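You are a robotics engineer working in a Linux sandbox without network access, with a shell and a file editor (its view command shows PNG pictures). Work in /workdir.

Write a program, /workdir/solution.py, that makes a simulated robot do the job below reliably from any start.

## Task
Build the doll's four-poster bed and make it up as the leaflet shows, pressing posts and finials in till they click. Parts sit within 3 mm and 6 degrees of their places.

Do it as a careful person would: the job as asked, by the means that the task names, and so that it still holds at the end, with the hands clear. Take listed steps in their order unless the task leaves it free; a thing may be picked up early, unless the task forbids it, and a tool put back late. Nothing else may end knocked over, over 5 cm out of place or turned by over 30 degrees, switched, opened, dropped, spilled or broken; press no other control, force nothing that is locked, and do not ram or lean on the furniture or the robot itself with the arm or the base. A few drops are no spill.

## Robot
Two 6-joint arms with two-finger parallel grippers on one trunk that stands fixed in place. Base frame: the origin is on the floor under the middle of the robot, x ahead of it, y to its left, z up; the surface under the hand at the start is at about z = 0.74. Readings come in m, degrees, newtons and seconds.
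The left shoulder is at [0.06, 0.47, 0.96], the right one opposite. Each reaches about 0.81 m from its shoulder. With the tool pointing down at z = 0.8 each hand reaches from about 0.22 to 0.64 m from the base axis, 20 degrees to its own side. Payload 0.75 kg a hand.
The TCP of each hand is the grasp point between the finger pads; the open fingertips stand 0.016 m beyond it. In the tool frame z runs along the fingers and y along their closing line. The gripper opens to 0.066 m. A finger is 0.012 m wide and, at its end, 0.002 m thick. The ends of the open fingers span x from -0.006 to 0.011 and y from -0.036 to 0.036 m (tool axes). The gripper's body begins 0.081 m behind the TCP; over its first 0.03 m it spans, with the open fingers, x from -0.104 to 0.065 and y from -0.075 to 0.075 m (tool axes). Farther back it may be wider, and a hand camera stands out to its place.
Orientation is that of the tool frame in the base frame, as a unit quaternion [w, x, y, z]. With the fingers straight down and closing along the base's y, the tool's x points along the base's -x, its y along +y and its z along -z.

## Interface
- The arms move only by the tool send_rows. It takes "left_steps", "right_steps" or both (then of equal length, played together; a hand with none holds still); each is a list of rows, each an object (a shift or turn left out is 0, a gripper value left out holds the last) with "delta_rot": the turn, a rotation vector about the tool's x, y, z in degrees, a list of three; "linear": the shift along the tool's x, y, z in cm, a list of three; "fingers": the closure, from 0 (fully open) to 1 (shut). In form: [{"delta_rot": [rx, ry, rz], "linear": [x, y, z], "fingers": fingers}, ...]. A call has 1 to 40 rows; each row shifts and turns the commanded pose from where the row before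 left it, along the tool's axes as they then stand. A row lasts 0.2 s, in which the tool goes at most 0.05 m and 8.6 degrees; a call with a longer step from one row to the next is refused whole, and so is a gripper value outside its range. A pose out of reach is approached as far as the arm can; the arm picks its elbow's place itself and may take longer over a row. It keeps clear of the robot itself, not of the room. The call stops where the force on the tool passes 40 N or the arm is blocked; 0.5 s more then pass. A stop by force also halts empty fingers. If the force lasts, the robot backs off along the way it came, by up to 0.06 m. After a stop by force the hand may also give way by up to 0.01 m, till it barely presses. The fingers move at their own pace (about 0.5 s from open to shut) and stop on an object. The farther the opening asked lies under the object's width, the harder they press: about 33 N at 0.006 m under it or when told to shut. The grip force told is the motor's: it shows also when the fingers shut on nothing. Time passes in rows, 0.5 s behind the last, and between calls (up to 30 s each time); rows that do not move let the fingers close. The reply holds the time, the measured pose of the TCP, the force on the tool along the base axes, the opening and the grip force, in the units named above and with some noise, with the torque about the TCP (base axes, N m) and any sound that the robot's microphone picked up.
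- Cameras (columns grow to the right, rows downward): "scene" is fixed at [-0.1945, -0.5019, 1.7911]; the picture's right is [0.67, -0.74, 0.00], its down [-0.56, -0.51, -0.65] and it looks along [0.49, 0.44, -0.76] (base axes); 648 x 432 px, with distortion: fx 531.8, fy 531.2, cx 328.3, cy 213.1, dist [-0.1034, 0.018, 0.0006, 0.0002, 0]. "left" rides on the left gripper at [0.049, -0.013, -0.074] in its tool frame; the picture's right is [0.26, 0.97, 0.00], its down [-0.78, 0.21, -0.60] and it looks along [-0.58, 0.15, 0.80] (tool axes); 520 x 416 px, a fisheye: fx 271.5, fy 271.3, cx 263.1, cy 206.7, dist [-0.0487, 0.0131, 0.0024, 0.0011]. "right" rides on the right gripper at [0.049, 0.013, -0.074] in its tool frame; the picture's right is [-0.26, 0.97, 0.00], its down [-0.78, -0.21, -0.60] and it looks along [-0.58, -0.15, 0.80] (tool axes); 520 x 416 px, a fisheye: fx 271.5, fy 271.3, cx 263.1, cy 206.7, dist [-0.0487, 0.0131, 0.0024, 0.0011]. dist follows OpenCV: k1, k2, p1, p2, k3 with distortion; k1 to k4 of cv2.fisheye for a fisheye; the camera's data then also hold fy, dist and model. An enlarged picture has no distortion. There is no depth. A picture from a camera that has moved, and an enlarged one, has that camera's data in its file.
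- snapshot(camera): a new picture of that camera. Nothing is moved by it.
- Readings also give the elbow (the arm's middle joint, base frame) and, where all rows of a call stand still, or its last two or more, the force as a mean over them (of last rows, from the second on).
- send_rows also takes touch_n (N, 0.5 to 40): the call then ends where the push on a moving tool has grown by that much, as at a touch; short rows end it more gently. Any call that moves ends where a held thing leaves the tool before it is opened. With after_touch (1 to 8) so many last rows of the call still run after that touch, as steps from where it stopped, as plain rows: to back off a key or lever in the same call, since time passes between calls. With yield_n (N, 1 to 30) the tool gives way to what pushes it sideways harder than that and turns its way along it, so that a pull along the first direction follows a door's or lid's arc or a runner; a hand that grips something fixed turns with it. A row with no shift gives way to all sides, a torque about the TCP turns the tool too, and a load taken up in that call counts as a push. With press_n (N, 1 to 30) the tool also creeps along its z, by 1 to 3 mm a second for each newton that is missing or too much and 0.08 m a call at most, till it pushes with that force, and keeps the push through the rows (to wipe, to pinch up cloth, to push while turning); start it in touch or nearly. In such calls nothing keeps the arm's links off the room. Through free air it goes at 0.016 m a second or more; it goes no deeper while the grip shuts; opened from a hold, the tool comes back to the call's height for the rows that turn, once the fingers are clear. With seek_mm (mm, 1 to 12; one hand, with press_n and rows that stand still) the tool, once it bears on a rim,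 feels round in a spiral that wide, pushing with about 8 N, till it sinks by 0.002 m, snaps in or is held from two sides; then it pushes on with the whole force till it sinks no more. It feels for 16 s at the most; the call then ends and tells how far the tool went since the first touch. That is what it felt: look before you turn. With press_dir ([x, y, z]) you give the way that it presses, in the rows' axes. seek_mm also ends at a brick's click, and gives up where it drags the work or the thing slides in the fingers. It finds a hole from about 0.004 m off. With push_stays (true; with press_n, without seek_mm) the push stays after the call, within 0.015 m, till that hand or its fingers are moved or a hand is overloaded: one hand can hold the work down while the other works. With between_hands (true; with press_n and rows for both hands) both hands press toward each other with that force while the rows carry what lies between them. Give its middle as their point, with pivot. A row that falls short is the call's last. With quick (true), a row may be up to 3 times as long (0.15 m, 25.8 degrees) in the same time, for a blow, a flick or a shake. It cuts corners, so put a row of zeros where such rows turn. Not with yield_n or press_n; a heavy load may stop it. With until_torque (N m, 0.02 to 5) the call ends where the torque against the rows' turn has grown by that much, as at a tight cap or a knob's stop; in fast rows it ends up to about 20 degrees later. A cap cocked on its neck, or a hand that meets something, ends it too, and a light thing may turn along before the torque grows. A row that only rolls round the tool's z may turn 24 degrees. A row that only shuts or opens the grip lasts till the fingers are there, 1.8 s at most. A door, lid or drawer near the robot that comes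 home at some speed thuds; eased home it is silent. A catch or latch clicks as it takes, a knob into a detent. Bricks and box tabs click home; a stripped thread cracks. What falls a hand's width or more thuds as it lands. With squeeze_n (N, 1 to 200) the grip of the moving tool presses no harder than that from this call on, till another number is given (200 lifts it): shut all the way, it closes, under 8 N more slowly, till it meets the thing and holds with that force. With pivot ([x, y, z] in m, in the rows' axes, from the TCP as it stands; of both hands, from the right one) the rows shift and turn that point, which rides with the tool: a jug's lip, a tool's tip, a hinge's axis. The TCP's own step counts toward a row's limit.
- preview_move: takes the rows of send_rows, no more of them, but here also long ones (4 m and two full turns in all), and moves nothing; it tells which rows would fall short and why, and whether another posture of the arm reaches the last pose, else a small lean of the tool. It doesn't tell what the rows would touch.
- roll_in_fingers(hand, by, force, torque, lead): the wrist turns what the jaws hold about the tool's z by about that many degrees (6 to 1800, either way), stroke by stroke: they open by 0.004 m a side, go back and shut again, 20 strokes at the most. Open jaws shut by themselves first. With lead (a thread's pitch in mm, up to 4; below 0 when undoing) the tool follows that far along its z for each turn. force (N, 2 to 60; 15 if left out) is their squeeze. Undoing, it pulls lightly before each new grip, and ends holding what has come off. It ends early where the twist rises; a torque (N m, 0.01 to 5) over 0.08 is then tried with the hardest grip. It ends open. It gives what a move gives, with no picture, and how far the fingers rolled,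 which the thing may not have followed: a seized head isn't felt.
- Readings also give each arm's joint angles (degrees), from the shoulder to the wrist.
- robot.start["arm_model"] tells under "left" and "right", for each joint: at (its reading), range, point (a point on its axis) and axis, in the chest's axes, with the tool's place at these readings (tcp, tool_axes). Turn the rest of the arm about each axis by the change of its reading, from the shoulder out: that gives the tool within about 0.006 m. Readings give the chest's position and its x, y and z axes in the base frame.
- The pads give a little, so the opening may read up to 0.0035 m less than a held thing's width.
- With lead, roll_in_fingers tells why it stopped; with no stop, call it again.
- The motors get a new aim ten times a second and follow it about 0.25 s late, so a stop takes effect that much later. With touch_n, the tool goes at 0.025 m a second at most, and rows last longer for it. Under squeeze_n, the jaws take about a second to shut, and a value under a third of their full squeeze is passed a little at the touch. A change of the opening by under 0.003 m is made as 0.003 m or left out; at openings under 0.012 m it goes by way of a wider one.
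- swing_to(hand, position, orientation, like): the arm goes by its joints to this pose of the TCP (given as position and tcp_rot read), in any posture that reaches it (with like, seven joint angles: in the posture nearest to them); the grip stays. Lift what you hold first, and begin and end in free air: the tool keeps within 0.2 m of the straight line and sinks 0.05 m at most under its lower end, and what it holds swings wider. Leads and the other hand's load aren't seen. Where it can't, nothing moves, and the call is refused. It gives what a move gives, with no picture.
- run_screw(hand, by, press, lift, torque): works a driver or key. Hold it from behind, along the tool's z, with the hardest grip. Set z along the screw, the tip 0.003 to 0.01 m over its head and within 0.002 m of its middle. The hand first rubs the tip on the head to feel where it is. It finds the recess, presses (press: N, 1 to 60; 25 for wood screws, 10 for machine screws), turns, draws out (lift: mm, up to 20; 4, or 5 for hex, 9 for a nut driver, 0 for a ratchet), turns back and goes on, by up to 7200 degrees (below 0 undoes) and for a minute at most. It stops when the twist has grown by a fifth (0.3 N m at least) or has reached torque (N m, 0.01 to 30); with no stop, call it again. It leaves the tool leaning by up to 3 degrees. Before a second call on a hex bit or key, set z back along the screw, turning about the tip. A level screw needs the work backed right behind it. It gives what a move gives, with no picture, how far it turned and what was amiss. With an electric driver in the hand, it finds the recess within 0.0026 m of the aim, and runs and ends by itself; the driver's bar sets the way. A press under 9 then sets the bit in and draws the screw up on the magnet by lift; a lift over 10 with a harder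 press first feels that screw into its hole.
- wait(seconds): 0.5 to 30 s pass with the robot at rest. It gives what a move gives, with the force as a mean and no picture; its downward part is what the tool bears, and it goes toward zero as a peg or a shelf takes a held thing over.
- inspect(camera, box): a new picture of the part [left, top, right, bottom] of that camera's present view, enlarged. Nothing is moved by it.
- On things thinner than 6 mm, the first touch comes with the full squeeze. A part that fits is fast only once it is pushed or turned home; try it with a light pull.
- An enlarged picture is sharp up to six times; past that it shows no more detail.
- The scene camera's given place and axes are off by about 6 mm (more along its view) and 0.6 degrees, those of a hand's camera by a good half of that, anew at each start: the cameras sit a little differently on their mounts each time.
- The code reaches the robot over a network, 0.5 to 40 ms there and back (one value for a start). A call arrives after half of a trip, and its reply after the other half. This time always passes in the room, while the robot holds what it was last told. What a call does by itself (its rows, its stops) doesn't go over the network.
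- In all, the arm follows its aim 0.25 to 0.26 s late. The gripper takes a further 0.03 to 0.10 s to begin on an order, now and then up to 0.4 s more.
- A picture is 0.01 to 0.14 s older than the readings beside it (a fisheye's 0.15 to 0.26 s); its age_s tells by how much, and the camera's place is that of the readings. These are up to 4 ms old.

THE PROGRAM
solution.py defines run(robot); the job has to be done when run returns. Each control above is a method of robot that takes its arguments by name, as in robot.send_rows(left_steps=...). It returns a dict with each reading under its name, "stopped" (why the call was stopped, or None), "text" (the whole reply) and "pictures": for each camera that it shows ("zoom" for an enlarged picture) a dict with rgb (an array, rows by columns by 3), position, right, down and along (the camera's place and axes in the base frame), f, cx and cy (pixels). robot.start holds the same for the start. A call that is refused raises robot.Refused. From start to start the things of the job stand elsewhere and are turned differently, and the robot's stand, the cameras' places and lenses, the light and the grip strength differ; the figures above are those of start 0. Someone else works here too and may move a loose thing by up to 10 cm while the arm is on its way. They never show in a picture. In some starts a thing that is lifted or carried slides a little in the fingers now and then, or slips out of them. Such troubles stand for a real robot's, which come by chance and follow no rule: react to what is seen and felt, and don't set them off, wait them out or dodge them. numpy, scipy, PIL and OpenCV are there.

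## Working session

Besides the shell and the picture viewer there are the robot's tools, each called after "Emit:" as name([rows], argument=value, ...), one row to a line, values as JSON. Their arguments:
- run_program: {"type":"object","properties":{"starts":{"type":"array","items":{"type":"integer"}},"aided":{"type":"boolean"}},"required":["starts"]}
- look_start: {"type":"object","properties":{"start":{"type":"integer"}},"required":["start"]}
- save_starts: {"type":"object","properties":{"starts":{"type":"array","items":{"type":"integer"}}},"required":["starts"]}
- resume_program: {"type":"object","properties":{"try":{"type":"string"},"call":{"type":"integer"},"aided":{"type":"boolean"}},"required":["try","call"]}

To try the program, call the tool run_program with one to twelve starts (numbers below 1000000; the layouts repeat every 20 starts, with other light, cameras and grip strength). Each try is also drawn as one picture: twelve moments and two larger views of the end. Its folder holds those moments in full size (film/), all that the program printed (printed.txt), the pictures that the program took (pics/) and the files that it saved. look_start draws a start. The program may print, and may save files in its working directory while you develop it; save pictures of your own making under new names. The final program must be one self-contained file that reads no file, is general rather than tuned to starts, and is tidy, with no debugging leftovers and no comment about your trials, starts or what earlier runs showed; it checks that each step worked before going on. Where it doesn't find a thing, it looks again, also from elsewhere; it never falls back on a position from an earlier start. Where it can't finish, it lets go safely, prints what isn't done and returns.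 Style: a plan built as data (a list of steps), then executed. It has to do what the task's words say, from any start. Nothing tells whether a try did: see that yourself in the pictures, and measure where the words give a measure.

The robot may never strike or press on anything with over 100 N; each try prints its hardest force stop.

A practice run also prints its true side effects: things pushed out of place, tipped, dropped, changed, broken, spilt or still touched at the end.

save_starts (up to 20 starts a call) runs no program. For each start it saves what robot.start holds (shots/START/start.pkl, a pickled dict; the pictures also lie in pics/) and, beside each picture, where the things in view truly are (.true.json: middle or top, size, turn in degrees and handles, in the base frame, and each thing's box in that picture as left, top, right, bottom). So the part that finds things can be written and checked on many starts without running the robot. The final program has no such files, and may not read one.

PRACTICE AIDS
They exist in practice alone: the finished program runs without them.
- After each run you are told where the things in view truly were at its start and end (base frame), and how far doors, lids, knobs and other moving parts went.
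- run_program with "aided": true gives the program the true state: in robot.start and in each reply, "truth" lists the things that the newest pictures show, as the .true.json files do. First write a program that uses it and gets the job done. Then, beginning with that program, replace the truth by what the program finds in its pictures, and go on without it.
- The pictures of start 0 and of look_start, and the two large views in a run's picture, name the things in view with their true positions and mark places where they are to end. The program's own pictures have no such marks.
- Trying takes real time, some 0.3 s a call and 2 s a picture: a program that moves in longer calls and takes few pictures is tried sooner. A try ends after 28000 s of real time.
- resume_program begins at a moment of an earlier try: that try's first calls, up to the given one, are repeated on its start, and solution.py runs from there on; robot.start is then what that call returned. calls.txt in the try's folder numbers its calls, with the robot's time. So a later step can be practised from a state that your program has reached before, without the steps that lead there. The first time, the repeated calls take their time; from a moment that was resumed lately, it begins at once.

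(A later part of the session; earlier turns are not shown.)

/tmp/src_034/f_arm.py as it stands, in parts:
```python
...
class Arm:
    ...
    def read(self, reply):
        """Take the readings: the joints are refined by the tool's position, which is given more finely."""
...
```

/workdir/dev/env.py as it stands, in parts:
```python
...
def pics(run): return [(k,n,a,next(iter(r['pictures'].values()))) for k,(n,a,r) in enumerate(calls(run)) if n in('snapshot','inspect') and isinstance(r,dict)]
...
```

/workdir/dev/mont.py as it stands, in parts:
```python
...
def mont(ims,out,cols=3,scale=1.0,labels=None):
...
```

```bash
cd /workdir; cat src/c_model.py; awk '/LET FALL footboard/{f=1} f' runs/035_start103/log.txt | grep -v '^  \[' | cut -c1-190 | head -50
```

```text
# ---------------------------------------------------------------- the kit, in mm
# The board's frame: origin in the middle of the mat's top, x away from the robot, z up.
SIDES = (-1, 1)
TABLE_Z, FLOOR_Z, DECK_Z, SLOT_Z, FRAME_Z = -9.0, 17.6, 39.0, 49.2, 50.0
BOARD_HALF = np.array([160, 390]) * MM
BED_X = 75.0
SOCKETS = [(BED_X + 36 * a, 68.0 * b) for a in (1, -1) for b in SIDES]
POST_HOLDERS = [(95.0, -165.0 - 58 * k) for k in range(4)]
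FINIAL_STANDS = [(-115.0, a * y) for a in SIDES for y in (275.0, 330.0)]
PANEL_HOLDERS = {"headboard": (-110.0, 185.0), "footboard": (-110.0, -185.0)}


def board_solids():
    solids = [box((-160, 160), (-390, 390), (TABLE_Z, -0.01), "pine"), box((-160, 160), (-390, 390), (-0.01, 0), "mat")]
    for x, y in PANEL_HOLDERS.values():
        solids.append(box(about(x, 8.2), about(y, 33.8), (0, 13), "pine"))
    for x, y in FINIAL_STANDS:
        solids += [box(about(x, 9.6), about(y, 9.6), (0, 8), "pine"), bore((x, y), 8, 3.7)]
    for x, y in POST_HOLDERS:
        solids += [box(about(x, 10.5), about(y, 10.5), (0, 11.6), "pine"), bore((x, y), 11.6, 4.3)]
    return solids


def bed_solids():
    """The bed's frame on its plate, which stands loose on the mat; it starts out with its origin on the board's."""
    solids = [box((-25, 133), (-105, 105), (0, FLOOR_Z), "pine"), box(about(BED_X, 29.5), (-61, 61), (36.9, DECK_Z), "pine")]
    for x, y in SOCKETS:
        solids += [box(about(x, 6.95), about(y, 6.95), (FLOOR_Z, FRAME_Z), "mahogany"), bore((x, y), FRAME_Z, 4.26)]
    for a in SIDES:
        solids += [box(about(BED_X, 29.05), about(68 * a, 6.95), (34.4, SLOT_Z), "mahogany"),
                   box(about(BED_X, 27.65), about(68 * a, 2.4), (SLOT_Z, SLOT_Z + 0.02), "hole"),
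                   box(about(BED_X + 32.25 * a, 2.75), (-61.05, 61.05), (36.9, 47.2), "mahogany"),
                   box(about(BED_X, 32), about(54.8 * a, 3.3), (FLOOR_Z, 36.9), "mahogany")]
    return solids


def surround_solids():
    """The table, its brink, over which a thing may stick out, and the room that the leaflet takes up."""
    leaflet = [(x, y, z) for x, z in [(180, TABLE_Z), (390, 260), (390, TABLE_Z)] for y in (-270, 270)]
    return [box((-184, 420), (-600, 600), (-50, TABLE_Z), "table"), box((-215, -184), (-600, 600), (-50, TABLE_Z), "brink"),
            Solid(leaflet, "")]


GROUND = Obstacles([Body(board_solids()[:2] + surround_solids()[:1])])


def robot_solids():
    """The robot's own deck, with room to spare, in its base frame."""
    return [box((-400, 184), (-700, 700), (500, 848), "")]


def trundle_solids():
    nose = [(x, a * y, z) for x, y, top in [(36.4, 49.2, 16.2), (41, 45.6, 13.6)] for a in SIDES for z in (0, top)]
    solids = [box((-27, -23.7), (-52, 52), (0.5, 17.5), "mahogany"), box((-23.7, -21.2), (-46.3, 46.3), (0, 16.2), "pine"),
              box((-21.2, 36.4), (-46.3, 46.3), (0, 1.8), "pine"), Solid(nose, "pine"),
              *(box((-23.7, 36.4), about(47.75 * a, 1.45), (0, 16.2), "pine") for a in SIDES)]
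    for piece in ([(-41, 3.6), (-39.6, 5), (-35, 5), (-33, 2.3)], [(-33, 2.3), (-27, 2.3)]):
        solids.append(Solid(np.concatenate([ring(r, x) for x, r in piece])[:, [2, 0, 1]] + [0, 0, 9.3], "brass"))
    return solids


def panel_solids(height, arch):
    outline = [(-1, 0), (1, 0)] + [(a, height - arch * a * a) for a in np.linspace(-1, 1, 9)]
    return [Solid([(x, 26.8 * a, z) for x in (-2, 2) for a, z in outline], "panel")]


def quilt_solids():
    patches = [((-10.25, 10.25), (30.75, 40.6)), ((10.25, 20.5), (20.5, 30.75)), ((-20.5, -10.25), (20.5, 30.75)),
               ((20.5, 27.6), (10.25, 20.5)), ((-27.6, -20.5), (10.25, 20.5))]
    return [*cushion((56, 82, 9), 9, 3.3, "patchwork"),
            *(box(x, a * np.array(y), (3, 9.02), "rose") for x, y in patches for a in SIDES)]


def canopy_solids():
    solids = [box((-34.1, 34.1), (-2.9, 2.9), (0.5, 16.9), "mahogany")]
    for a in SIDES:
        solids += [box(about(36 * a, 1.9), (-61.55, 61.55), (0.5, 16), "mahogany"),
                   box((-29.55, 29.55), about(68 * a, 1.9), (0.5, 16), "mahogany")]
        for b in SIDES:
            solids += [box(about(36 * a, 6.45), about(68 * b, 6.45), (0, 17), "mahogany"),
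                       bore((36 * a, 68 * b), 17, 3.62)]
    return solids


SHAPES = {
    "bed": bed_solids(),
    "trundle": trundle_solids(),
    "headboard": panel_solids(56, 6.7),
    "footboard": panel_solids(34, 6.2),
    "mattress": cushion((56.4, 119.2, 18.2), 10, 2, "ticking", "band"),
    "pillow": cushion((44, 26, 12), 8, 3, "linen"),
    "quilt": quilt_solids(),
    "canopy": canopy_solids(),
    "post": turned("mahogany", [(0, 2.5), (2.5, 3.7), (11.5, 3.7)], [(11.5, 6.3), (17, 6.3), (19.5, 4.1)],
                   [(19.5, 4.1), (29, 5.9), (37, 5.9), (45.5, 4)], [(45.5, 4), (48.5, 5.8), (51.5, 5.8), (54.5, 4.4)],
                   [(54.5, 4.4), (64, 5.3), (82, 5.2), (102, 3.9)], [(102, 3.9), (105.5, 6), (109.5, 6)],
                   [(109.5, 2.9), (115, 2.9), (117.5, 1.5)]),
    "finial": turned("brass", [(0, 1.7), (2.3, 3), (7.2, 3)], [(7.2, 5.4), (9.2, 5.4), (11, 3.4)],
                     [(11, 3.4), (13.3, 5.9), (20.5, 5.9), (24, 3.7), (26.3, 0.7)]),
}

FLAT, ON_ITS_SIDE, ON_ITS_FACE = np.eye(4), frame(6 * MM * Z, turn(Y, 90)), frame(2 * MM * Z, turn(Y, 90))
ROUND = ("post", "finial")
Kind = collections.namedtuple("Kind", "rests spins yaw_period yaw_step lopsided")
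KINDS = {
    "trundle": Kind([FLAT], [0], 360, 12, False),
    "canopy": Kind([FLAT], [0, 180], 180, 6, False),
    "quilt": Kind([FLAT], [0, 180], 180, 12, False),
    "mattress": Kind([FLAT], [0, 180], 180, 9, False),
    "pillow": Kind([FLAT], [0, 180], 180, 15, False),
    "finial": Kind([ON_ITS_SIDE], [0, -12, 12], 360, 30, True),
    "post": Kind([ON_ITS_SIDE], [0, -12, 12], 360, 8, True),
    "headboard": Kind([ON_ITS_FACE], [0, 180], 360, 12, True),
    "footboard": Kind([ON_ITS_FACE], [0, 180], 360, 12, True),
}
[189 308] LET FALL footboard@[ -39.1 -131.7   75. ] yaw36.1 tilt10.3 (true [ -38 -133   74] 36 10)
[192 310] TROUBLE the footboard has slipped out of the fingers
[201 330] examined 0.64 footboard@[ -48.6 -129.7    2.5] yaw-79.1 tilt89.2 (true [ -49 -129    2] 65 90)
[201 330] nudge right 18.2mm [7.8 0.8 0. ] [ -0.     0.   -12.77] [ 9.  15.6  0. ] [0. 0. 0.]
[218 364] examined 0.71 footboard@[ -43.1 -124.1    2.8] yaw-83.6 tilt88.8 (true [ -43 -124    2] 59 90)
[218 364] nudge right 1.87 [-5.1 -4.3  0. ] [-0.   -0.   -9.16] [-12.7 -12.7   0. ] [0. 0. 0.]
[235 402] examined 0.64 footboard@[ -51.9 -131.3    2.3] yaw-41.0 tilt90.0 (true [ -52 -131    2] 58 90)
[235 402] nudge right 11.5mm [9.3 0.7 0. ] [ -0.    -0.   -10.65] [12.7 12.7  0. ] [0. 0. 0.]
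[251 435] examined 0.70 footboard@[ -44.  -126.4    2.6] yaw-93.8 tilt89.1 (true [ -44 -126    2] 47 90)
[251 435] nudge right 25.6mm [-9.7  4.2  0. ] [ 0.   -0.    2.74] [-15.6   9.    0. ] [0. 0. 0.]
[260 452] TROUBLE the footboard cannot be taken the right way
[269 471] examined 0.54 footboard@[ -52.5 -122.4    2.3] yaw-116.7 tilt89.1 (true [ -51 -123    2] 50 90)
[269 471] nudge right 0.10 [-13.5  -2.    0. ] [ 0.    0.   29.42] [-24.2 -14.    0. ] [0. 0. 0.]
[285 512] examined 0.56 footboard@[ -56.  -131.7    2.9] yaw-92.1 tilt88.0 (true [ -56 -132    2] 69 90)
[285 512] nudge right 0.10 [-6.  -2.9 -0. ] [-0.   0.  14.5] [-12.7 -12.7   0. ] [0. 0. 0.]
[301 554] examined 0.63 footboard@[ -57.2 -135.8    3. ] yaw-87.7 tilt87.8 (true [ -57 -136    2] 74 90)
[301 554] nudge right 1.45 [-1.   8.5  0. ] [-0.   0.  10.1] [ 9.  15.6  0. ] [0. 0. 0.]
[320 598] examined 0.63 footboard@[ -54.1 -127.3    2.7] yaw-53.1 tilt89.3 (true [ -55 -128    2] 74 90)
[320 598] nudge right 0.10 [-4.2 -4.3  0. ] [-0.    0.   13.39] [ -9.  -15.6   0. ] [0. 0. 0.]
[327 611] TROUBLE the footboard cannot be taken the right way
[336 629] examined 0.58 footboard@[ -55.6 -133.     2.7] yaw-81.5 tilt88.4 (true [ -56 -133    2] 79 90)
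[336 629] nudge right 1.26 [-1.1  8.2 -0. ] [ 0.   -0.   10.27] [ 9.  15.6  0. ] [0. 0. 0.]
[352 672] examined 0.65 footboard@[ -51.5 -124.6    2.9] yaw-58.3 tilt88.7 (true [ -52 -124    2] 78 90)
[352 672] nudge right 0.20 [-4.6 -4.3  0. ] [-0.   -0.   13.89] [ -9.  -15.6   0. ] [0. 0. 0.]
[368 710] examined 0.60 footboard@[ -52.1 -131.9    2.3] yaw-22.2 tilt89.8 (true [ -52 -131    2] 89 90)
[368 710] nudge right 0.32 [-9.5 -2.   0. ] [0.   0.   9.92] [-17.4   4.7   0. ] [0. 0. 0.]
[386 756] examined 0.58 footboard@[ -59.  -131.5    2.2] yaw-65.0 tilt89.8 (true [ -59 -131    2] 93 90)
[386 756] nudge right 0.19 [-3. -7.  0.] [ 0.   -0.   12.94] [ -4.7 -17.4   0. ] [0. 0. 0.]
[393 776] TROUBLE the footboard cannot be taken the right way
[402 798] examined 0.67 footboard@[ -58.  -138.6    2.4] yaw-51.4 tilt89.8 (true [ -58 -139    2] 103 90)
[402 798] nudge right 0.40 [-10.4  -3.1   0. ] [-0.    0.    6.06] [-18.   0.   0.] [0. 0. 0.]
[418 835] examined 0.60 footboard@[ -64.8 -139.1    2.3] yaw-26.1 tilt89.6 (true [ -65 -139    2] 103 90)
[418 835] nudge right 0.41 [-8.6 -4.4  0. ] [-0.    0.    9.84] [-18.   0.   0.] [0. 0. 0.]
[436 874] examined 0.72 footboard@[ -75.2 -139.4    2.2] yaw-3.5 tilt89.9 (true [ -75 -139    2] 104 90)
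[436 874] nudge right 0.28 [ 1.  -5.4  0. ] [-0.    0.   11.58] [  4.7 -17.4   0. ] [0. 0. 0.]
[453 916] examined 0.60 footboard@[ -72.5 -144.9    2.6] yaw-52.3 tilt88.6 (true [ -72 -145    2] 114 90)
[453 916] nudge right 0.36 [4.9 9.3 0. ] [ 0.    0.   -3.79] [ 4.7 17.4  0. ] [0. 0. 0.]
[460 938] TROUBLE the footboard cannot be taken the right way
[469 959] examined 0.59 footboard@[ -69.8 -137.4    2.9] yaw-48.4 tilt87.9 (true [ -70 -137    2] 114 90)
[469 959] nudge right 0.51 [2.7 7.6 0. ] [ -0.     0.   -12.62] [-9.  15.6  0. ] [0. 0. 0.]
[485 1003] examined 0.67 footboard@[ -70.6 -132.7    2.3] yaw-64.9 tilt89.2 (true [ -71 -132    2] 107 90)
[485 1003] nudge right 0.66 [10.4  1.4  0. ] [ 0.    0.   -8.34] [15.6  9.   0. ] [0. 0. 0.]
[503 1047] examined 0.61 footboard@[ -61.4 -130.8    2.5] yaw-24.6 tilt89.5 (true [ -62 -131    2] 101 90)
[503 1047] nudge right 1.44 [-8.7 -5.   0. ] [-0.  0.  0.] [-15.6  -9.    0. ] [0. 0. 0.]
[519 1087] examined 0.55 footboard@[ -68.3 -132.     2.8] yaw81.6 tilt90.2 (true [ -69 -133    2] 104 90)
[519 1087] nudge right 0.66 [-10.   0.   0.] [0. 0. 0.] [-18.   0.   0.] [0. 0. 0.]
[527 1114] TROUBLE the footboard cannot be taken the right way
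[536 1136] examined 0.63 footboard@[ -79.8 -134.9    2.7] yaw-108.8 tilt88.7 (true [ -80 -134    2] 100 90)
[536 1136] nudge right 1.24 [-10.6   1.    0. ] [0.   0.   2.99] [-17.4   4.7   0. ] [0. 0. 0.]
[553 1172] examined 0.64 footboard@[ -86.4 -133.9    2.8] yaw-46.9 tilt88.6 (true [ -86 -134    2] 99 90)
```

```bash
cd /workdir; cat dev/at.py; for r in runs/03[0-5]_*; do n=$(grep -c "LET FALL" $r/log.txt); s=$(grep -B3 "slipped out" $r/log.txt | grep -v '^  \[' | awk '/LET FALL/{skip=1;next} /slipped out/{if(!skip)printf "%s ", $5; skip=0}'); d=$(grep "has slid" $r/log.txt | awk '{printf "%s ",$5}'); echo "$r last=$(grep DUMP $r/log.txt | tail -1 | awk '{print $2}') slipped: $s | slid: $d"; done | grep -v "slipped:  | slid: $"; ls -d runs/03[0-5]_* | wc -l
```

```text
# offline: room state of a dump, with both arms at the readings of a later call.  usage: exec(open('dev/at.py').read()); R=room_at(run,tag,call)
exec(open('/workdir/dev/env.py').read())
def room_at(run,tag,call=None,src=None):
    D=pickle.load(open(f'/workdir/runs/{src or run}/'+('peek.pkl' if tag=='peek' else f'state_{tag}.pkl'),'rb'))
    class F: start=D['start']
    R=Job(F); R.parts=[Part(d['kind']) for d in D['parts']]
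    for p,d in zip(R.parts,D['parts']): p.__dict__.update(d); p.parent=R.bed if p.placed else None
    if 'bed' in D: R.bed.local,R.bed.doubt=D['bed']
    L=calls(run); n0=int(round(first_call(run)))
    for a,d in zip(R.arms,D['arms']):
        a.offsets.__dict__.update(d['o']); a.lead.__dict__.update(d['l']); a.camera.local=d['cam']; a.mat_tone=d['tone']; a.aim=d['aim']
        k=(call or D['n'])-n0
        while 'left_position' not in L[k][2]: k-=1
        a.read(L[k][2])
    R.L,R.n0=L,n0
    return R
def first_call(run): return len(open(f'/workdir/runs/{run}/calls.txt').read().strip().split('\n'))-(len(calls(run))-1)
runs/031_start18 last=02_headboard slipped:  | slid: footboard footboard 
runs/031_start4 last=13_finial slipped: mattress  | slid: 
runs/031_start8 last=15_finial slipped: post  | slid: 
runs/032_start62 last=15_finial slipped:  | slid: pillow 
runs/032_start66 last=10_post slipped: canopy  | slid: 
runs/032_start77 last=15_finial slipped:  | slid: quilt 
runs/033_start90 last=15_finial slipped: post  | slid: 
runs/033_start93 last=15_finial slipped:  | slid: post 
runs/033_start98 last=13_finial slipped: finial  | slid: finial finial 
runs/034_start107 last=01_trundle slipped: headboard  | slid: 
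runs/034_start111 last=08_post slipped:  | slid: post 
runs/035_start100 last=15_finial slipped: finial  | slid: post 
runs/035_start107 last=15_finial slipped:  | slid: mattress canopy 
runs/035_start114 last=f10 slipped: post  | slid: mattress 
60grep: runs/030_start20/log.txt: No such file or directory
grep: runs/030_start20/log.txt: No such file or directory
grep: runs/030_start20/log.txt: No such file or directory
grep: runs/030_start20/log.txt: No such file or directory
grep: runs/030_start24/log.txt: No such file or directory
grep: runs/030_start24/log.txt: No such file or directory
grep: runs/030_start24/log.txt: No such file or directory
grep: runs/030_start24/log.txt: No such file or directory
grep: runs/030_start26/log.txt: No such file or directory
grep: runs/030_start26/log.txt: No such file or directory
grep: runs/030_start26/log.txt: No such file or directory
grep: runs/030_start26/log.txt: No such file or directory
grep: runs/030_start30/log.txt: No such file or directory
grep: runs/030_start30/log.txt: No such file or directory
grep: runs/030_start30/log.txt: No such file or directory
grep: runs/030_start30/log.txt: No such file or directory
grep: runs/030_start33/log.txt: No such file or directory
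grep: runs/030_start33/log.txt: No such file or directory
grep: runs/030_start33/log.txt: No such file or directory
grep: runs/030_start33/log.txt: No such file or directory
grep: runs/030_start54/log.txt: No such file or directory
grep: runs/030_start54/log.txt: No such file or directory
grep: runs/030_start54/log.txt: No such file or directory
grep: runs/030_start54/log.txt: No such file or directory
```

```bash
cd /workdir; awk '/DUMP 04_mattress/{f=1} f' runs/035_start108/log.txt | grep -v '^  \[' | cut -c1-170 | head -60; for r in 111 114 109; do echo == $r; grep -v '^  \[' runs/035_start$r/log.txt | tail -24 | head -8 | cut -c1-170; done
```

```text
DUMP 04_mattress call 313
[313 547] real 1571 cpu 153
[319 558] examined 0.19 pillow@[-174.8 -102.8    2.9] yaw89.8 tilt16.7 (true [-153   93    6] -9 0)
[329 584] examined 0.31 pillow@[-170.5 -248.     4.4] yaw90.1 tilt33.9 (true [-153   93    6] -9 0)
[337 605] examined 0.26 pillow@[-178.6  -98.1    3. ] yaw90.5 tilt38.4 (true [-153   93    6] -9 0)
[364 687] examined 0.29 pillow@[-173.1 -297.3    2.2] yaw90.8 tilt16.2 (true [-153   93    6] -9 0)
[370 704] examined 0.21 pillow@[-170.    57.4    5.3] yaw90.6 tilt34.8 (true [-153   93    6] -9 0)
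[376 723] examined 0.27 pillow@[117.7 180.1  19.6] yaw89.6 tilt0.3 (true [-153   93    6] -9 0)
[385 751] examined 0.34 pillow@[-178.6 -201.2   -3. ] yaw90.0 tilt0.1 (true [-153   93    6] -9 0)
[393 778] examined 0.42 pillow@[ 53.5 -27.8  69.2] yaw86.8 tilt6.7 (true [-153   93    6] -9 0)
[393 778] plan left 1.06 False 43 40
[398 816] seen 0.12 pillow@[ 53.8 -28.1  69.5] yaw-93.2 tilt6.7 (true [-153   93    6] -9 0)
[398 816] TROUBLE the pillow is not where it was
[404 835] examined 0.43 pillow@[ 63.1 -28.9  66.3] yaw-90.9 tilt19.5 (true [-153   93    6] -9 0)
[404 835] plan left 3.83 False 35 50
[409 867] seen 0.25 pillow@[ 63.  -28.7  66. ] yaw89.1 tilt19.5 (true [-153   93    6] -9 0)
[412 870] seen 0.27 pillow@[ 63.  -28.8  65.9] yaw89.1 tilt19.4 (true [-153   93    6] -9 0)
[414 876] gripped 1.0mm 0.0mm 45.7mm
[414 876] TROUBLE the pillow is not in the fingers
[423 893] examined 0.44 pillow@[ 63.5 -22.7  66.1] yaw90.7 tilt20.7 (true [-153   93    6] -9 0)
[423 893] plan right 4.63 False 30 50
[428 926] seen 0.27 pillow@[ 63.6 -22.7  66.1] yaw90.6 tilt20.8 (true [-153   93    6] -9 0)
[431 929] seen 0.27 pillow@[ 63.6 -22.7  66. ] yaw90.6 tilt20.8 (true [-153   93    6] -9 0)
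[436 938] gripped 1.5mm 0.0mm 45.7mm
[436 938] TROUBLE the pillow is not in the fingers
[445 949] examined 0.45 pillow@[ 63.5 -18.2  65.3] yaw89.1 tilt21.8 (true [-153   93    6] -9 0)
[445 949] plan left 4.32 False 39 60
[450 980] seen 0.18 pillow@[ 63.7 -18.2  65.5] yaw-90.9 tilt21.9 (true [-153   93    6] -9 0)
[453 983] seen 0.11 pillow@[ 63.7 -18.2  65.6] yaw-90.9 tilt21.9 (true [-153   93    6] -9 0)
[453 983] TROUBLE the pillow is not where it was
[462 997] examined 0.55 pillow@[ 63.8 -24.4  65.7] yaw-91.1 tilt22.8 (true [-153   93    6] -9 0)
[462 997] plan left 6.20 False 31 50
[466 1014] seen 0.29 pillow@[ 63.5 -24.5  65.5] yaw89.0 tilt22.5 (true [-153   93    6] -9 0)
[469 1018] seen 0.20 pillow@[ 63.5 -24.5  65.4] yaw89.0 tilt22.4 (true [-153   93    6] -9 0)
[474 1027] gripped 0.5mm 0.0mm 45.7mm
[474 1027] TROUBLE the pillow is not in the fingers
[483 1046] examined 0.60 pillow@[ 67.8 -25.6  65.9] yaw88.1 tilt25.1 (true [-153   93    6] -9 0)
[483 1046] plan right 12.48 False 27 50
[488 1070] seen 0.52 pillow@[ 67.6 -25.6  65.5] yaw-92.4 tilt25.3 (true [-153   93    6] -9 0)
[491 1074] seen 0.36 pillow@[ 67.7 -25.5  65.6] yaw-92.4 tilt25.3 (true [-153   93    6] -9 0)
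[493 1080] gripped 0.5mm 0.0mm 45.7mm
[493 1080] TROUBLE the pillow is not in the fingers
[502 1092] examined 0.48 pillow@[ 61.9 -25.5  65.9] yaw-91.3 tilt30.6 (true [-153   93    6] -9 0)
[502 1092] plan left 9.70 False 33 60
[507 1126] seen 0.30 pillow@[ 61.8 -25.5  65.8] yaw88.5 tilt30.5 (true [-153   93    6] -9 0)
[510 1130] seen 0.38 pillow@[ 62.  -25.4  65.9] yaw88.5 tilt30.8 (true [-153   93    6] -9 0)
[512 1136] gripped 0.9mm 0.0mm 45.7mm
[512 1136] TROUBLE the pillow is not in the fingers
[521 1159] examined 0.58 pillow@[ 67.6 -24.7  66. ] yaw89.5 tilt25.9 (true [-153   93    6] -9 0)
[521 1159] TROUBLE no grip brings the pillow to its place
[527 1208] examined 0.56 pillow@[ 68.  -30.5  64.7] yaw90.1 tilt44.0 (true [-153   93    6] -9 0)
[527 1208] TROUBLE no grip brings the pillow to its place
[534 1239] examined 0.65 pillow@[ 62.6 -31.   65. ] yaw89.9 tilt40.0 (true [-153   93    6] -9 0)
[534 1239] TROUBLE no grip brings the pillow to its place
[534 1239] FAILED 5 pillow
DUMP f05 call 534
== 111
[347 555] gripped 0.9mm 9.0mm 10.0mm
[350 558] in hand 0.63 post@[  94.8 -162.7   87. ] yaw1.1 tilt0.8 (true [  96 -162   85] 1 1) bed@[53.9  0.2 25. ] yaw-0.1 tilt0.0 (true [54  0 25] 0 0)
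[351 560] LET FALL post@[  98.6 -136.3  103.8] yaw9.3 tilt2.3 (true [ 100 -135  101] 9 3)
[354 563] TROUBLE the post has slipped out of the fingers
[365 598] examined 0.62 post@[ 162.5 -130.3    5.4] yaw-121.1 tilt98.4 (true [ 163 -130    5] 7 99)
[365 598] TROUBLE no grip brings the post to its place
[371 630] examined 0.64 post@[ 162.2 -130.2    5.2] yaw-167.1 tilt99.4 (true [ 163 -130    5] 7 99)
[371 630] TROUBLE no grip brings the post to its place
== 114
[888 1700] seen 0.55 post@[  94.1 -338.4   60.2] yaw-44.6 tilt0.6 (true [  95 -339   59] 0 0)
[890 1702] gripped 0.5mm 9.0mm 10.0mm
[893 1705] in hand 0.66 post@[  94.2 -338.6   84.2] yaw-43.9 tilt1.6 (true [  96 -339   82] 1 1) bed@[54.3  0.2 25. ] yaw0.3 tilt0.0 (true [55  0 25] 0 0)
[895 1715] TROUBLE the post has slipped out of the fingers
[905 1740] examined 0.81 post@[ 172.1 -179.2   -1.1] yaw-177.4 tilt90.2 (true [ 173 -179   -3] 92 90)
[905 1740] TROUBLE no grip brings the post to its place
[911 1753] examined 0.78 post@[ 171.6 -180.2   -0.7] yaw-177.7 tilt89.8 (true [ 173 -179   -3] 92 90)
[911 1753] TROUBLE no grip brings the post to its place
== 109
[203 351] gripped 0.3mm 3.3mm 4.0mm
[206 354] in hand 0.77 footboard@[-110.9 -183.1   42.2] yaw-179.7 tilt1.0 (true [-110 -184   41] 0 1) bed@[54.7 -0.2 25. ] yaw-0.1 tilt0.0 (true [54  0 25] 0 0)
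[207 359] LET FALL footboard@[ 63.5 -78.6 117.1] yaw-93.6 tilt1.1 (true [ 65 -78 116] 86 2)
[210 362] TROUBLE the footboard has slipped out of the fingers
[220 391] examined 0.47 footboard@[  83.3 -141.5    8.2] yaw-60.7 tilt111.6 (true [  83 -142    9] 123 113)
[220 391] TROUBLE no grip brings the footboard to its place
[226 406] examined 0.43 footboard@[  81.5 -141.8   10.6] yaw-63.1 tilt112.9 (true [  83 -142    9] 123 113)
[226 406] TROUBLE no grip brings the footboard to its place
```

```bash
cd /workdir; export OMP_NUM_THREADS=1 OPENBLAS_NUM_THREADS=1; cat dev/env.py; cat dev/wide.py; cat dev/fits.py; ls runs/035_start108/pics | head -60 | tr '\n' ' '; cat src/d_vision.py
```

```text
import pickle,sys,json,glob,time,os
for f in sorted(glob.glob('/workdir/src/[a-z]_*.py')): exec(compile(open(f).read(),f,'exec'))
np.set_printoptions(precision=4,suppress=True,linewidth=200)
sys.path.insert(0,'/workdir/dev')
from mont import mont
def truth(start):
    T={}
    for c in ['scene','left','right']:
        for t in json.load(open(f'/workdir/shots/{start%20}/pics/000_{c}.true.json'))['things']: T[(t['name'],tuple(t['centre']))]=t
    tr=list(T.values()); b=[t for t in tr if 'grey' in t['name']][0]['centre']
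    return tr,np.array([b[0],b[1],0.749])
def readpose(p,O=0): return frame(p['position']-O,Rotation.from_matrix(np.c_[p['right'],p['down'],p['along']]).as_matrix())
def draw(v,bodies,fitted,k=1.5,reach=3):
    im=cv2.resize(v.rgb.astype(np.uint8),None,fx=k,fy=k,interpolation=cv2.INTER_CUBIC)
    P,u,n,m,o=outline(v,bodies,fitted,4)
    if not len(P): return im
    off,s=find_edges(v,u,n,m,reach)
    for j,x in enumerate(u): cv2.circle(im,tuple(((x+0.5)*k*16-8).astype(int)),12,(0,255,0) if abs(off[j])<1.2 and s[j]>.12 else (255,0,255),-1,cv2.LINE_AA,4)
    return im
def calls(run):
    f=open(f'/workdir/runs/{run}/calls.pkl' if '/' not in run else run+'/calls.pkl','rb'); L=[]
    while True:
        try: L.append(pickle.load(f))
        except EOFError: return L
def pics(run): return [(k,n,a,next(iter(r['pictures'].values()))) for k,(n,a,r) in enumerate(calls(run)) if n in('snapshot','inspect') and isinstance(r,dict)]
KIND={'linen trundle':'trundle','striped mattress':'mattress','patchwork quilt':'quilt','bed pillow':'pillow','canopy frame':'canopy','brass finial':'finial','bed post':'post','headboard':'headboard','footboard':'footboard'}
LYING=frame([0,0,.0059],turn(Y,90))
def middle_of(kind): P=np.concatenate([s.points for s in SHAPES[kind]]); return (P.min(0)+P.max(0))/2
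def survey(run):
    out=[]
    for d in pickle.load(open(f'/workdir/runs/{run}/survey.pkl','rb')):
        v=View(dict(rgb=d['rgb'],f=d['f'][0],fy=d['f'][1],cx=d['c'][0],cy=d['c'][1]),Body(local=d['cam'])); v.rgb=d['rgb'].astype(np.float32); v.mat=d['mat']
        out.append((v,d['centre'],hand_figure(d['hand'],d['T'],.066)))
    return out
def examined(kind):
    out=[]
    for f in sorted(glob.glob('/workdir/runs/*/examined.pkl')):
        for k,pose,vs,txt in pickle.load(open(f,'rb')):
            if k==kind:
                V=[]
                for d in vs:
                    v=View(dict(rgb=d['rgb'],f=d['f'][0],fy=d['f'][1],cx=d['c'][0],cy=d['c'][1]),Body(local=d['cam'])); v.rgb=d['rgb']; v.mat=d['mat']; V.append(v)
                out.append((pose,V,txt))
    return out
# wide.py RUN COLS from to : overlays of the wide pictures that located an arm
exec(open('/workdir/dev/hv.py').read())
run=sys.argv[1]; L=calls(run); ims=[];lab=[]
rng=list(map(int,sys.argv[3:]))
for h in load_harvest(run):
    if h['part'] is None and any(a<=h['n']<=b for a,b in zip(rng[::2],rng[1::2])):
        d=h['views'][0]; v=View(next(iter(L[d['call']][2]['pictures'].values())),Body(local=d['cam'])); v.mat=d['mat']
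        h['part']=0; h['tag']='x'; B,_=scene(h); fitted=[B[0],B[2]]+[p for p in B[3:] if getattr(p,'placed',0)]
        im=draw(v,B,fitted,1); ims.append(cv2.resize(im,(600,int(600*im.shape[0]/im.shape[1])))); lab.append(f"{h['n']} {d['hand']}")
mont(ims,'/tmp/a.png',int(sys.argv[2]),1,lab)
import sys,glob,cv2,numpy as np
sys.path.insert(0,'/workdir/dev')
from mont import mont
run=sys.argv[1]; ims=[];lab=[]
for n in sys.argv[3:]:
    im=cv2.imread(f'/workdir/runs/{run}/fit_{int(n):04d}.jpg')[...,::-1]
    for k in range(im.shape[1]//520): ims.append(np.ascontiguousarray(im[:,520*k:520*k+520])); lab.append(n)
mont(ims,'/tmp/a.png',int(sys.argv[2]),min(1,1800/520/int(sys.argv[2])),lab)
000_left.json 000_left.png 000_right.json 000_right.png 000_scene.json 000_scene.png 007_left.json 007_left.png 010_zoom.json 010_zoom.png 012_zoom.json 012_zoom.png 016_zoom.json 016_zoom.png 019_zoom.json 019_zoom.png 022_zoom.json 022_zoom.png 024_zoom.json 024_zoom.png 028_right.json 028_right.png 031_zoom.json 031_zoom.png 033_zoom.json 033_zoom.png 037_zoom.json 037_zoom.png 039_zoom.json 039_zoom.png 042_zoom.json 042_zoom.png 044_zoom.json 044_zoom.png 049_zoom.json 049_zoom.png 050_zoom.json 050_zoom.png 052_zoom.json 052_zoom.png 053_zoom.json 053_zoom.png 056_zoom.json 056_zoom.png 059_zoom.json 059_zoom.png 060_zoom.json 060_zoom.png 062_zoom.json 062_zoom.png 063_zoom.json 063_zoom.png 068_zoom.json 068_zoom.png 072_zoom.json 072_zoom.png 079_zoom.json 079_zoom.png 087_zoom.json 087_zoom.png 

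# ---------------------------------------------------------------- pictures
# Mean and spread of log(R/G), log(G/B) and log brightness of each material, taken against the mat's.
COLOURS = {
    "mat": ((0.0, 0.0, -0.05), (0.04, 0.045, 0.3)),
    "table": ((0.09, 0.09, 0.4), (0.05, 0.06, 0.3)),
    "pine": ((0.30, 0.50, -0.15), (0.07, 0.13, 0.5)),
    "mahogany": ((0.56, 0.45, -0.8), (0.13, 0.17, 0.5)),
    "panel": ((0.52, 0.3, -0.7), (0.14, 0.3, 0.5)),
    "hole": ((0.45, 0.4, -1.8), (0.25, 0.3, 0.55)),
    "brass": ((0.32, 1.0, -0.5), (0.11, 0.33, 0.6)),
    "black": ((0.08, 0.08, -1.5), (0.11, 0.13, 0.5)),
    "ticking": ((0.04, 0.04, 0.2), (0.07, 0.07, 0.35)),
    "band": ((0.0, 0.0, -0.3), (0.14, 0.15, 0.6)),
    "linen": ((0.09, 0.07, 0.45), (0.05, 0.06, 0.25)),
    "patchwork": ((0.08, 0.1, 0.35), (0.11, 0.08, 0.3)),
    "rose": ((0.58, -0.03, 0.1), (0.11, 0.08, 0.35)),
}


def tones(rgb):
    logs = np.log(np.asarray(rgb, np.float32) + 6)
    return np.stack([logs[..., 0] - logs[..., 1], logs[..., 1] - logs[..., 2], logs.mean(-1)], -1)


def likeness(tone, material, shade=0):
    """From 0 to 1: how much a tone looks like the material, which may lie in so deep a shade."""
    mean, spread = COLOURS[material]
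    off = tone - mean
    dimmed = np.clip(-off[..., 2:], 0, shade)
    return 1 / (1 + ((((off + dimmed * Z) / spread / (1 + 0.6 * dimmed)) ** 2).sum(-1) / 7) ** 3)


class View:
    """A picture. Its camera's pose on the board is that of the body `camera`."""

    def __init__(self, picture, camera):
        self.camera = camera
        self.rgb = cv2.GaussianBlur(picture["rgb"].astype(np.float32), (0, 0), 0.7)
        self.size = np.array(self.rgb.shape[1::-1])
        self.f = np.array([picture["f"], picture.get("fy", picture["f"])])
        self.c = np.array([picture["cx"], picture["cy"]])
        self.lens = [*picture["dist"][::-1], 1] if picture.get("model") == "fisheye" else None
        self.mat, self.blinds = None, []

    def reduced(self, factor):
        view = copy.copy(self)
        view.size = np.round(self.size * min(factor, 1)).astype(int)
        view.rgb = cv2.resize(self.rgb, view.size.tolist(), interpolation=cv2.INTER_AREA)
        view.f, view.c = self.f * view.size / self.size, (self.c + 0.5) * view.size / self.size - 0.5
        return view

    def held_still(self, blinds=()):
        """The same picture, with its camera and these bodies, which hide part of it, fixed as they are known now."""
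        view = copy.copy(self)
        view.camera, view.blinds = Body(local=self.camera.pose), [Body(body.solids, body.pose) for body in blinds]
        return view

    @property
    def origin(self):
        return self.camera.pose[:3, 3]

    def project(self, points):
        C = apply(inv(self.camera.pose), points)
        if self.lens is None:
            return C[..., :2] / np.maximum(C[..., 2:], 1e-4) * self.f + self.c
        off = np.minimum(np.arctan2(norm(C[..., :2]), C[..., 2]), 1.5)
        return unit(C[..., :2]) * (off * np.polyval(self.lens, off * off))[..., None] * self.f + self.c

    def rays(self, pixels):
        x = (pixels - self.c) / self.f
        off = np.arctan(norm(x))
        for _ in range(0 if self.lens is None else 6):
            off = norm(x) / np.polyval(self.lens, off * off)
        return np.c_[unit(x) * np.sin(off)[:, None], np.cos(off)] @ self.camera.pose[:3, :3].T

    def shows(self, pixels, margin=4):
        inside = (pixels > margin).all(-1) & (pixels < self.size - 1 - margin).all(-1)
        return inside if self.lens is None else inside & (norm(pixels - self.c) < self.f[0] - margin)

    def colour(self, pixels):
        pixels = pixels.astype(np.float32)
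        return cv2.remap(self.rgb, pixels[..., 0], pixels[..., 1], cv2.INTER_LINEAR, borderMode=cv2.BORDER_REPLICATE)

    def tone(self, pixels):
        return tones(self.colour(pixels)) - self.mat

    def balance(self, bodies, known=None):
        """Take the mat's tone from the picture; `known` is its tone in this camera's earlier ones."""
        grid = np.stack(np.meshgrid(*[np.linspace(5, s - 6, 48) for s in self.size]), -1).reshape(-1, 2)
        grid = grid[self.shows(grid)]
        tone = tones(self.colour(grid[None])[0])
        material = cast(bodies, self.origin, self.rays(grid))[1]
        if known is None:
            greys = tone[(material == "mat") & (tone[:, 2] > 4) & (norm(tone[:, :2]) < 0.25)]
            if len(greys) >= 20:
                bluest = greys[np.argsort(greys[:, :2].sum(1))[:len(greys) // 2]]
                self.mat = np.median(bluest, 0)
            return
        levels = []
        for name, offset in (("mat", 0), ("pine", -0.05)):
            mean, spread = COLOURS[name]
            fits = (material == name) & (norm((tone - known - mean)[:, :2] / spread[:2]) < 1.5) & (tone[:, 2] > 3.9)
            levels = np.r_[levels, tone[fits, 2] - offset]
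        self.mat = np.r_[known[:2], np.median(levels) if len(levels) >= 20 else known[2]]


def outline(view, bodies, fitted, spacing):
    """Points on the edges of the fitted bodies that this view should show, and what lies on their two sides."""
    origin, found = view.origin, []
    for number, body in enumerate(bodies):
        if body not in fitted:
            continue
        local = apply(inv(body.pose), origin)
        for solid in body.solids:
            facing = np.einsum("esk,ek->es", solid.sides, local - solid.ends[:, 0]) > 0
            crease = facing.all(1) & ((solid.sides[:, 0] * solid.sides[:, 1]).sum(1) < 0.5)
            ends = apply(body.pose, solid.ends[(facing[:, 0] != facing[:, 1]) | crease])
            along = ends[:, 1] - ends[:, 0]
            sight = ends.mean(1) - origin
            counts = norm(np.cross(along, unit(sight))) / norm(sight) * view.f[0] / spacing + 1e-9
            marks = np.arange(0.5, counts.sum())
            i = np.searchsorted(np.cumsum(counts), marks)
            share = (np.cumsum(counts)[i] - marks) / counts[i]
            found.append(np.c_[ends[i, 1] - share[:, None] * along[i], unit(along[i]), np.full(len(i), number)])
    found = np.concatenate(found)
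    found = found[view.shows(view.project(found[:, :3]), 6)]
    points, pixels = found[:, :3], view.project(found[:, :3])
    normals = unit(view.project(points + 1e-4 * found[:, 3:6]) - pixels)[:, ::-1] * [1, -1]
    probes = np.concatenate([pixels + k * normals for k in (-2, 2, -0.1, 0.1)])
    depth, material, face, _ = (a.reshape(4, len(points), *a.shape[1:]) for a in cast(bodies + view.blinds, origin, view.rays(probes)))
    beyond = depth[2:] - norm(points - origin)
    good = (beyond.min(0) > -2 * MM) & (np.abs(beyond).min(0) < 2 * MM) & (material[:2] == material[2:]).all(0)
    for a, b in ((0, 1), (2, 3)):
        good &= (material[a] != material[b]) | ((face[a] * face[b]).sum(1) < 0.5)
    return points[good], pixels[good], normals[good], material[:2, good], found[good, 6].astype(int)


def find_edges(view, pixels, normals, materials, reach):
    """How far along its normal each edge lies in the picture, and how sure that is (0 to 1)."""
    steps = np.arange(-reach - 2.5, reach + 2.6, 0.5)
    line = pixels[:, None] + steps[:, None] * normals[:, None]
    along = (normals[:, ::-1] * [1, -1])[:, None]
    profile = np.mean([view.colour(line + k * along) for k in (-1.5, 0, 1.5)], 0)
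    slope = norm(profile[:, 2:] - profile[:, :-2])
    tone = tones(profile) - view.mat
    match = np.ones((2, *tone.shape[:2]))
    for side, name in itertools.product((0, 1), set(materials.ravel()) & set(COLOURS)):
        rows = materials[side] == name
        match[side, rows] = likeness(tone[rows], name, 0.8)
    before, after = match[0, :, :-10], match[1, :, 10:]
    plain = np.isin(materials, ("", "mat", "table", "brink"))[:, :, None]
    agree = np.maximum(before, 0.25 * plain[0]) * np.maximum(after, 0.25 * plain[1])
    agree *= view.shows(line[:, 5:-5], 3)
    for side, shift in ((0, slice(None, -10)), (1, slice(10, None))):
        expected = np.isin(materials[side], ("black", "hole", "mahogany", "panel"))[:, None]
        agree *= np.where(expected, 1, 1 - 0.6 * likeness(tone[:, shift], "black"))
    left, middle, right = slope[:, 3:-5], slope[:, 4:-4], slope[:, 5:-3]
    sure = agree * ((middle > left) & (middle >= right)) * middle ** 2 / (middle ** 2 + 60)
    best = (sure * np.sqrt(middle) * np.exp(-(steps[5:-5] / reach) ** 2)).argmax(1)
    a, b, c, sure = (v[np.arange(len(best)), best] for v in (left, middle, right, sure))
    sure = sure * np.where(materials[0] == materials[1], 0.4, 1)
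    return steps[5:-5][best] + np.clip(0.25 * (a - c) / np.minimum(a - 2 * b + c, -1e-6), -0.5, 0.5), sure


def fit(views, bodies, fitted, unknowns, reaches):
    """Move the unknown poses till the fitted bodies' edges lie on those in the pictures.

    unknowns maps a body to the covariance of its present pose; reaches are the search widths in
    degrees, round by round. Gives each unknown's new covariance, and for each fitted body the
    number of its edge points that were found and that were looked for.
    """
    nodes = list(unknowns)
    prior = {node: node.local for node in nodes}
    stiffness = block_diag(*(np.linalg.inv(unknowns[node]) for node in nodes))
    for width in np.radians(reaches):
        found = [np.zeros((0, len(stiffness) + 4))]
        for view in (view.reduced(7 / (width * view.f[0])) for view in views):
            reach = max(width * view.f[0], 2.5)
            points, pixels, normals, materials, owner = outline(view, bodies, fitted, 4)
            if not len(points):
                continue
            offset, sure = find_edges(view, pixels, normals, materials, reach)
            push = np.stack([((view.project(points + 1e-5 * e) - pixels) * normals).sum(1) for e in np.eye(3)], 1) * 1e5
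            columns = [offset, sure, owner, np.full(len(points), reach)]
            for node in nodes:
                moves = np.array([body.rides_on(node) for body in bodies])[owner] - 1.0 * view.camera.rides_on(node)
                axes = node.parent.pose[:3, :3] if node.parent else np.eye(3)
                columns.append(moves[:, None] * np.c_[push @ axes, np.cross(points - node.pose[:3, 3], push) @ axes])
            found.append(np.column_stack(columns))
        found = np.concatenate(found)
        (offsets, weights, owners, reach), rows = found[:, :4].T, found[:, 4:]
        pull = stiffness @ np.concatenate([gap(node.local, prior[node]) for node in nodes])
        step = np.zeros(len(pull))
        for share in np.geomspace(0.7, 0.2, 5):
            scale = np.maximum(share * reach, 0.7)
            weight = weights / (1 + ((offsets - rows @ step) / scale) ** 2) ** 2 / (1 + scale ** 2) / 2
            information = rows.T @ (rows * weight[:, None]) + stiffness
            step = np.linalg.solve(information, rows.T @ (weight * offsets) + pull)
        for k, node in enumerate(nodes):
            node.local = nudged(node.local, step[6 * k:6 * k + 6])
    hits = (np.abs(offsets - rows @ step) < np.maximum(0.35 * reach, 1.2)) & (weights > 0.12)
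    counts = {body: (int(hits[owners == n].sum()), int((owners == n).sum()))
              for n, body in enumerate(bodies) if body in fitted}
    covariance = np.linalg.inv(information)
    return {node: covariance[6 * k:6 * k + 6, 6 * k:6 * k + 6] for k, node in enumerate(nodes)}, counts
```

```bash
cd /workdir; export OMP_NUM_THREADS=1 OPENBLAS_NUM_THREADS=1; cat dev/hv.py; cat dev/mont.py; cat > /tmp/v.py <<'E'
exec(open('/workdir/dev/env.py').read())
run=sys.argv[1]; P=pics(run); want=list(map(int,sys.argv[3:])); ims=[];lab=[]
for k,n,a,p in P:
    if any(x<=k<=y for x,y in zip(want[::2],want[1::2])):
        im=p['rgb']; ims.append(cv2.resize(im,(600,int(600*im.shape[0]/im.shape[1])))); lab.append(f"{k} {a['camera']}")
mont(ims,'/tmp/a.png',int(sys.argv[2]),1,lab)
E
cp /tmp/v.py dev/v.py; python3 dev/v.py 035_start108 3 12 20 322 330
```

```text
# offline: harvested fits as (record, views, bodies, part)
exec(open('/workdir/dev/env.py').read())
from scipy.spatial.transform import Rotation
def load_harvest(run):
    f=open(f'/workdir/runs/{run}/harvest.pkl','rb'); H=[]
    while True:
        try: x=pickle.load(f); H+=x if isinstance(x,list) else [x]
        except EOFError: return H
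def harvested(run,want):
    L=calls(run)
    H=load_harvest(run)
    for h in H:
        if h['part'] is None or not want(h['tag'],h['parts'][h['part']][0]): continue
        V=[]
        for d in h['views']:
            v=View(next(iter(L[d['call']][2]['pictures'].values())),Body(local=d['cam'])); v.mat=d['mat']; V.append(v)
            if h['tag']=='examine':
                hand=L[d['call']][1]['camera']; i=HANDS.index(hand); k=d['call']
                while hand+'_width' not in L[k][2]: k-=1
                mount=[inv(x['arms'][i][1])@w['cam'] for x in H for w in x['views'] if w['hand']==[hand]][0]
                v.blinds=hand_figure(hand,d['cam']@inv(mount),L[k][2][hand+'_width'])[:2]
        h['run']=run; h['O']=truth(int(run.split('start')[1]))[1]; yield h,V
def scene(h):
    P=[Part(k,pose,1) for k,pose,placed,carried in h['parts']]
    for p,(k,pose,placed,carried) in zip(P,h['parts']): p.placed=placed
    B=[Body(board_solids()),Body(surround_solids()),Part('bed',h['bed']),*P]
    if h['tag']!='examine': B+=[b for hand,T,o in h['arms'] for b in hand_figure(hand,T,o)]
    return B,P[h['part']]
def true_of(h,part):
    L=[t for t in h['truth'] or [] if KIND.get(t['name'])==part.kind]
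    if not L: return None
    t=min(L,key=lambda t:norm(np.array(t['centre'])-h['O']-part.centre)); return np.array(t['centre'])-h['O'],t['yaw']+90,t['tilt']
import pickle,sys,numpy as np
from PIL import Image,ImageDraw
def mont(ims,out,cols=3,scale=1.0,labels=None):
    ims=[Image.fromarray(i) if isinstance(i,np.ndarray) else i for i in ims]
    if scale!=1: ims=[i.resize((int(i.width*scale),int(i.height*scale)),Image.LANCZOS) for i in ims]
    w=max(i.width for i in ims);h=max(i.height for i in ims)
    W=Image.new('RGB',(w*min(cols,len(ims)),h*((len(ims)+cols-1)//cols)))
    for k,i in enumerate(ims):
        W.paste(i,(w*(k%cols),h*(k//cols)))
        if labels: ImageDraw.Draw(W).text((w*(k%cols)+3,h*(k//cols)+3),str(labels[k]),fill=(0,255,0))
    W.save(out)
if __name__=='__main__':
    L=pickle.load(open(sys.argv[1]+'/log.pkl','rb')); idx=eval(sys.argv[2])
    mont([L[i]['rgb'] for i in idx],'/workdir/pics/a.png',int(sys.argv[3]) if len(sys.argv)>3 else 3,float(sys.argv[4]) if len(sys.argv)>4 else 1,[f"{i} {L[i].get('tag','')}" for i in idx])
```

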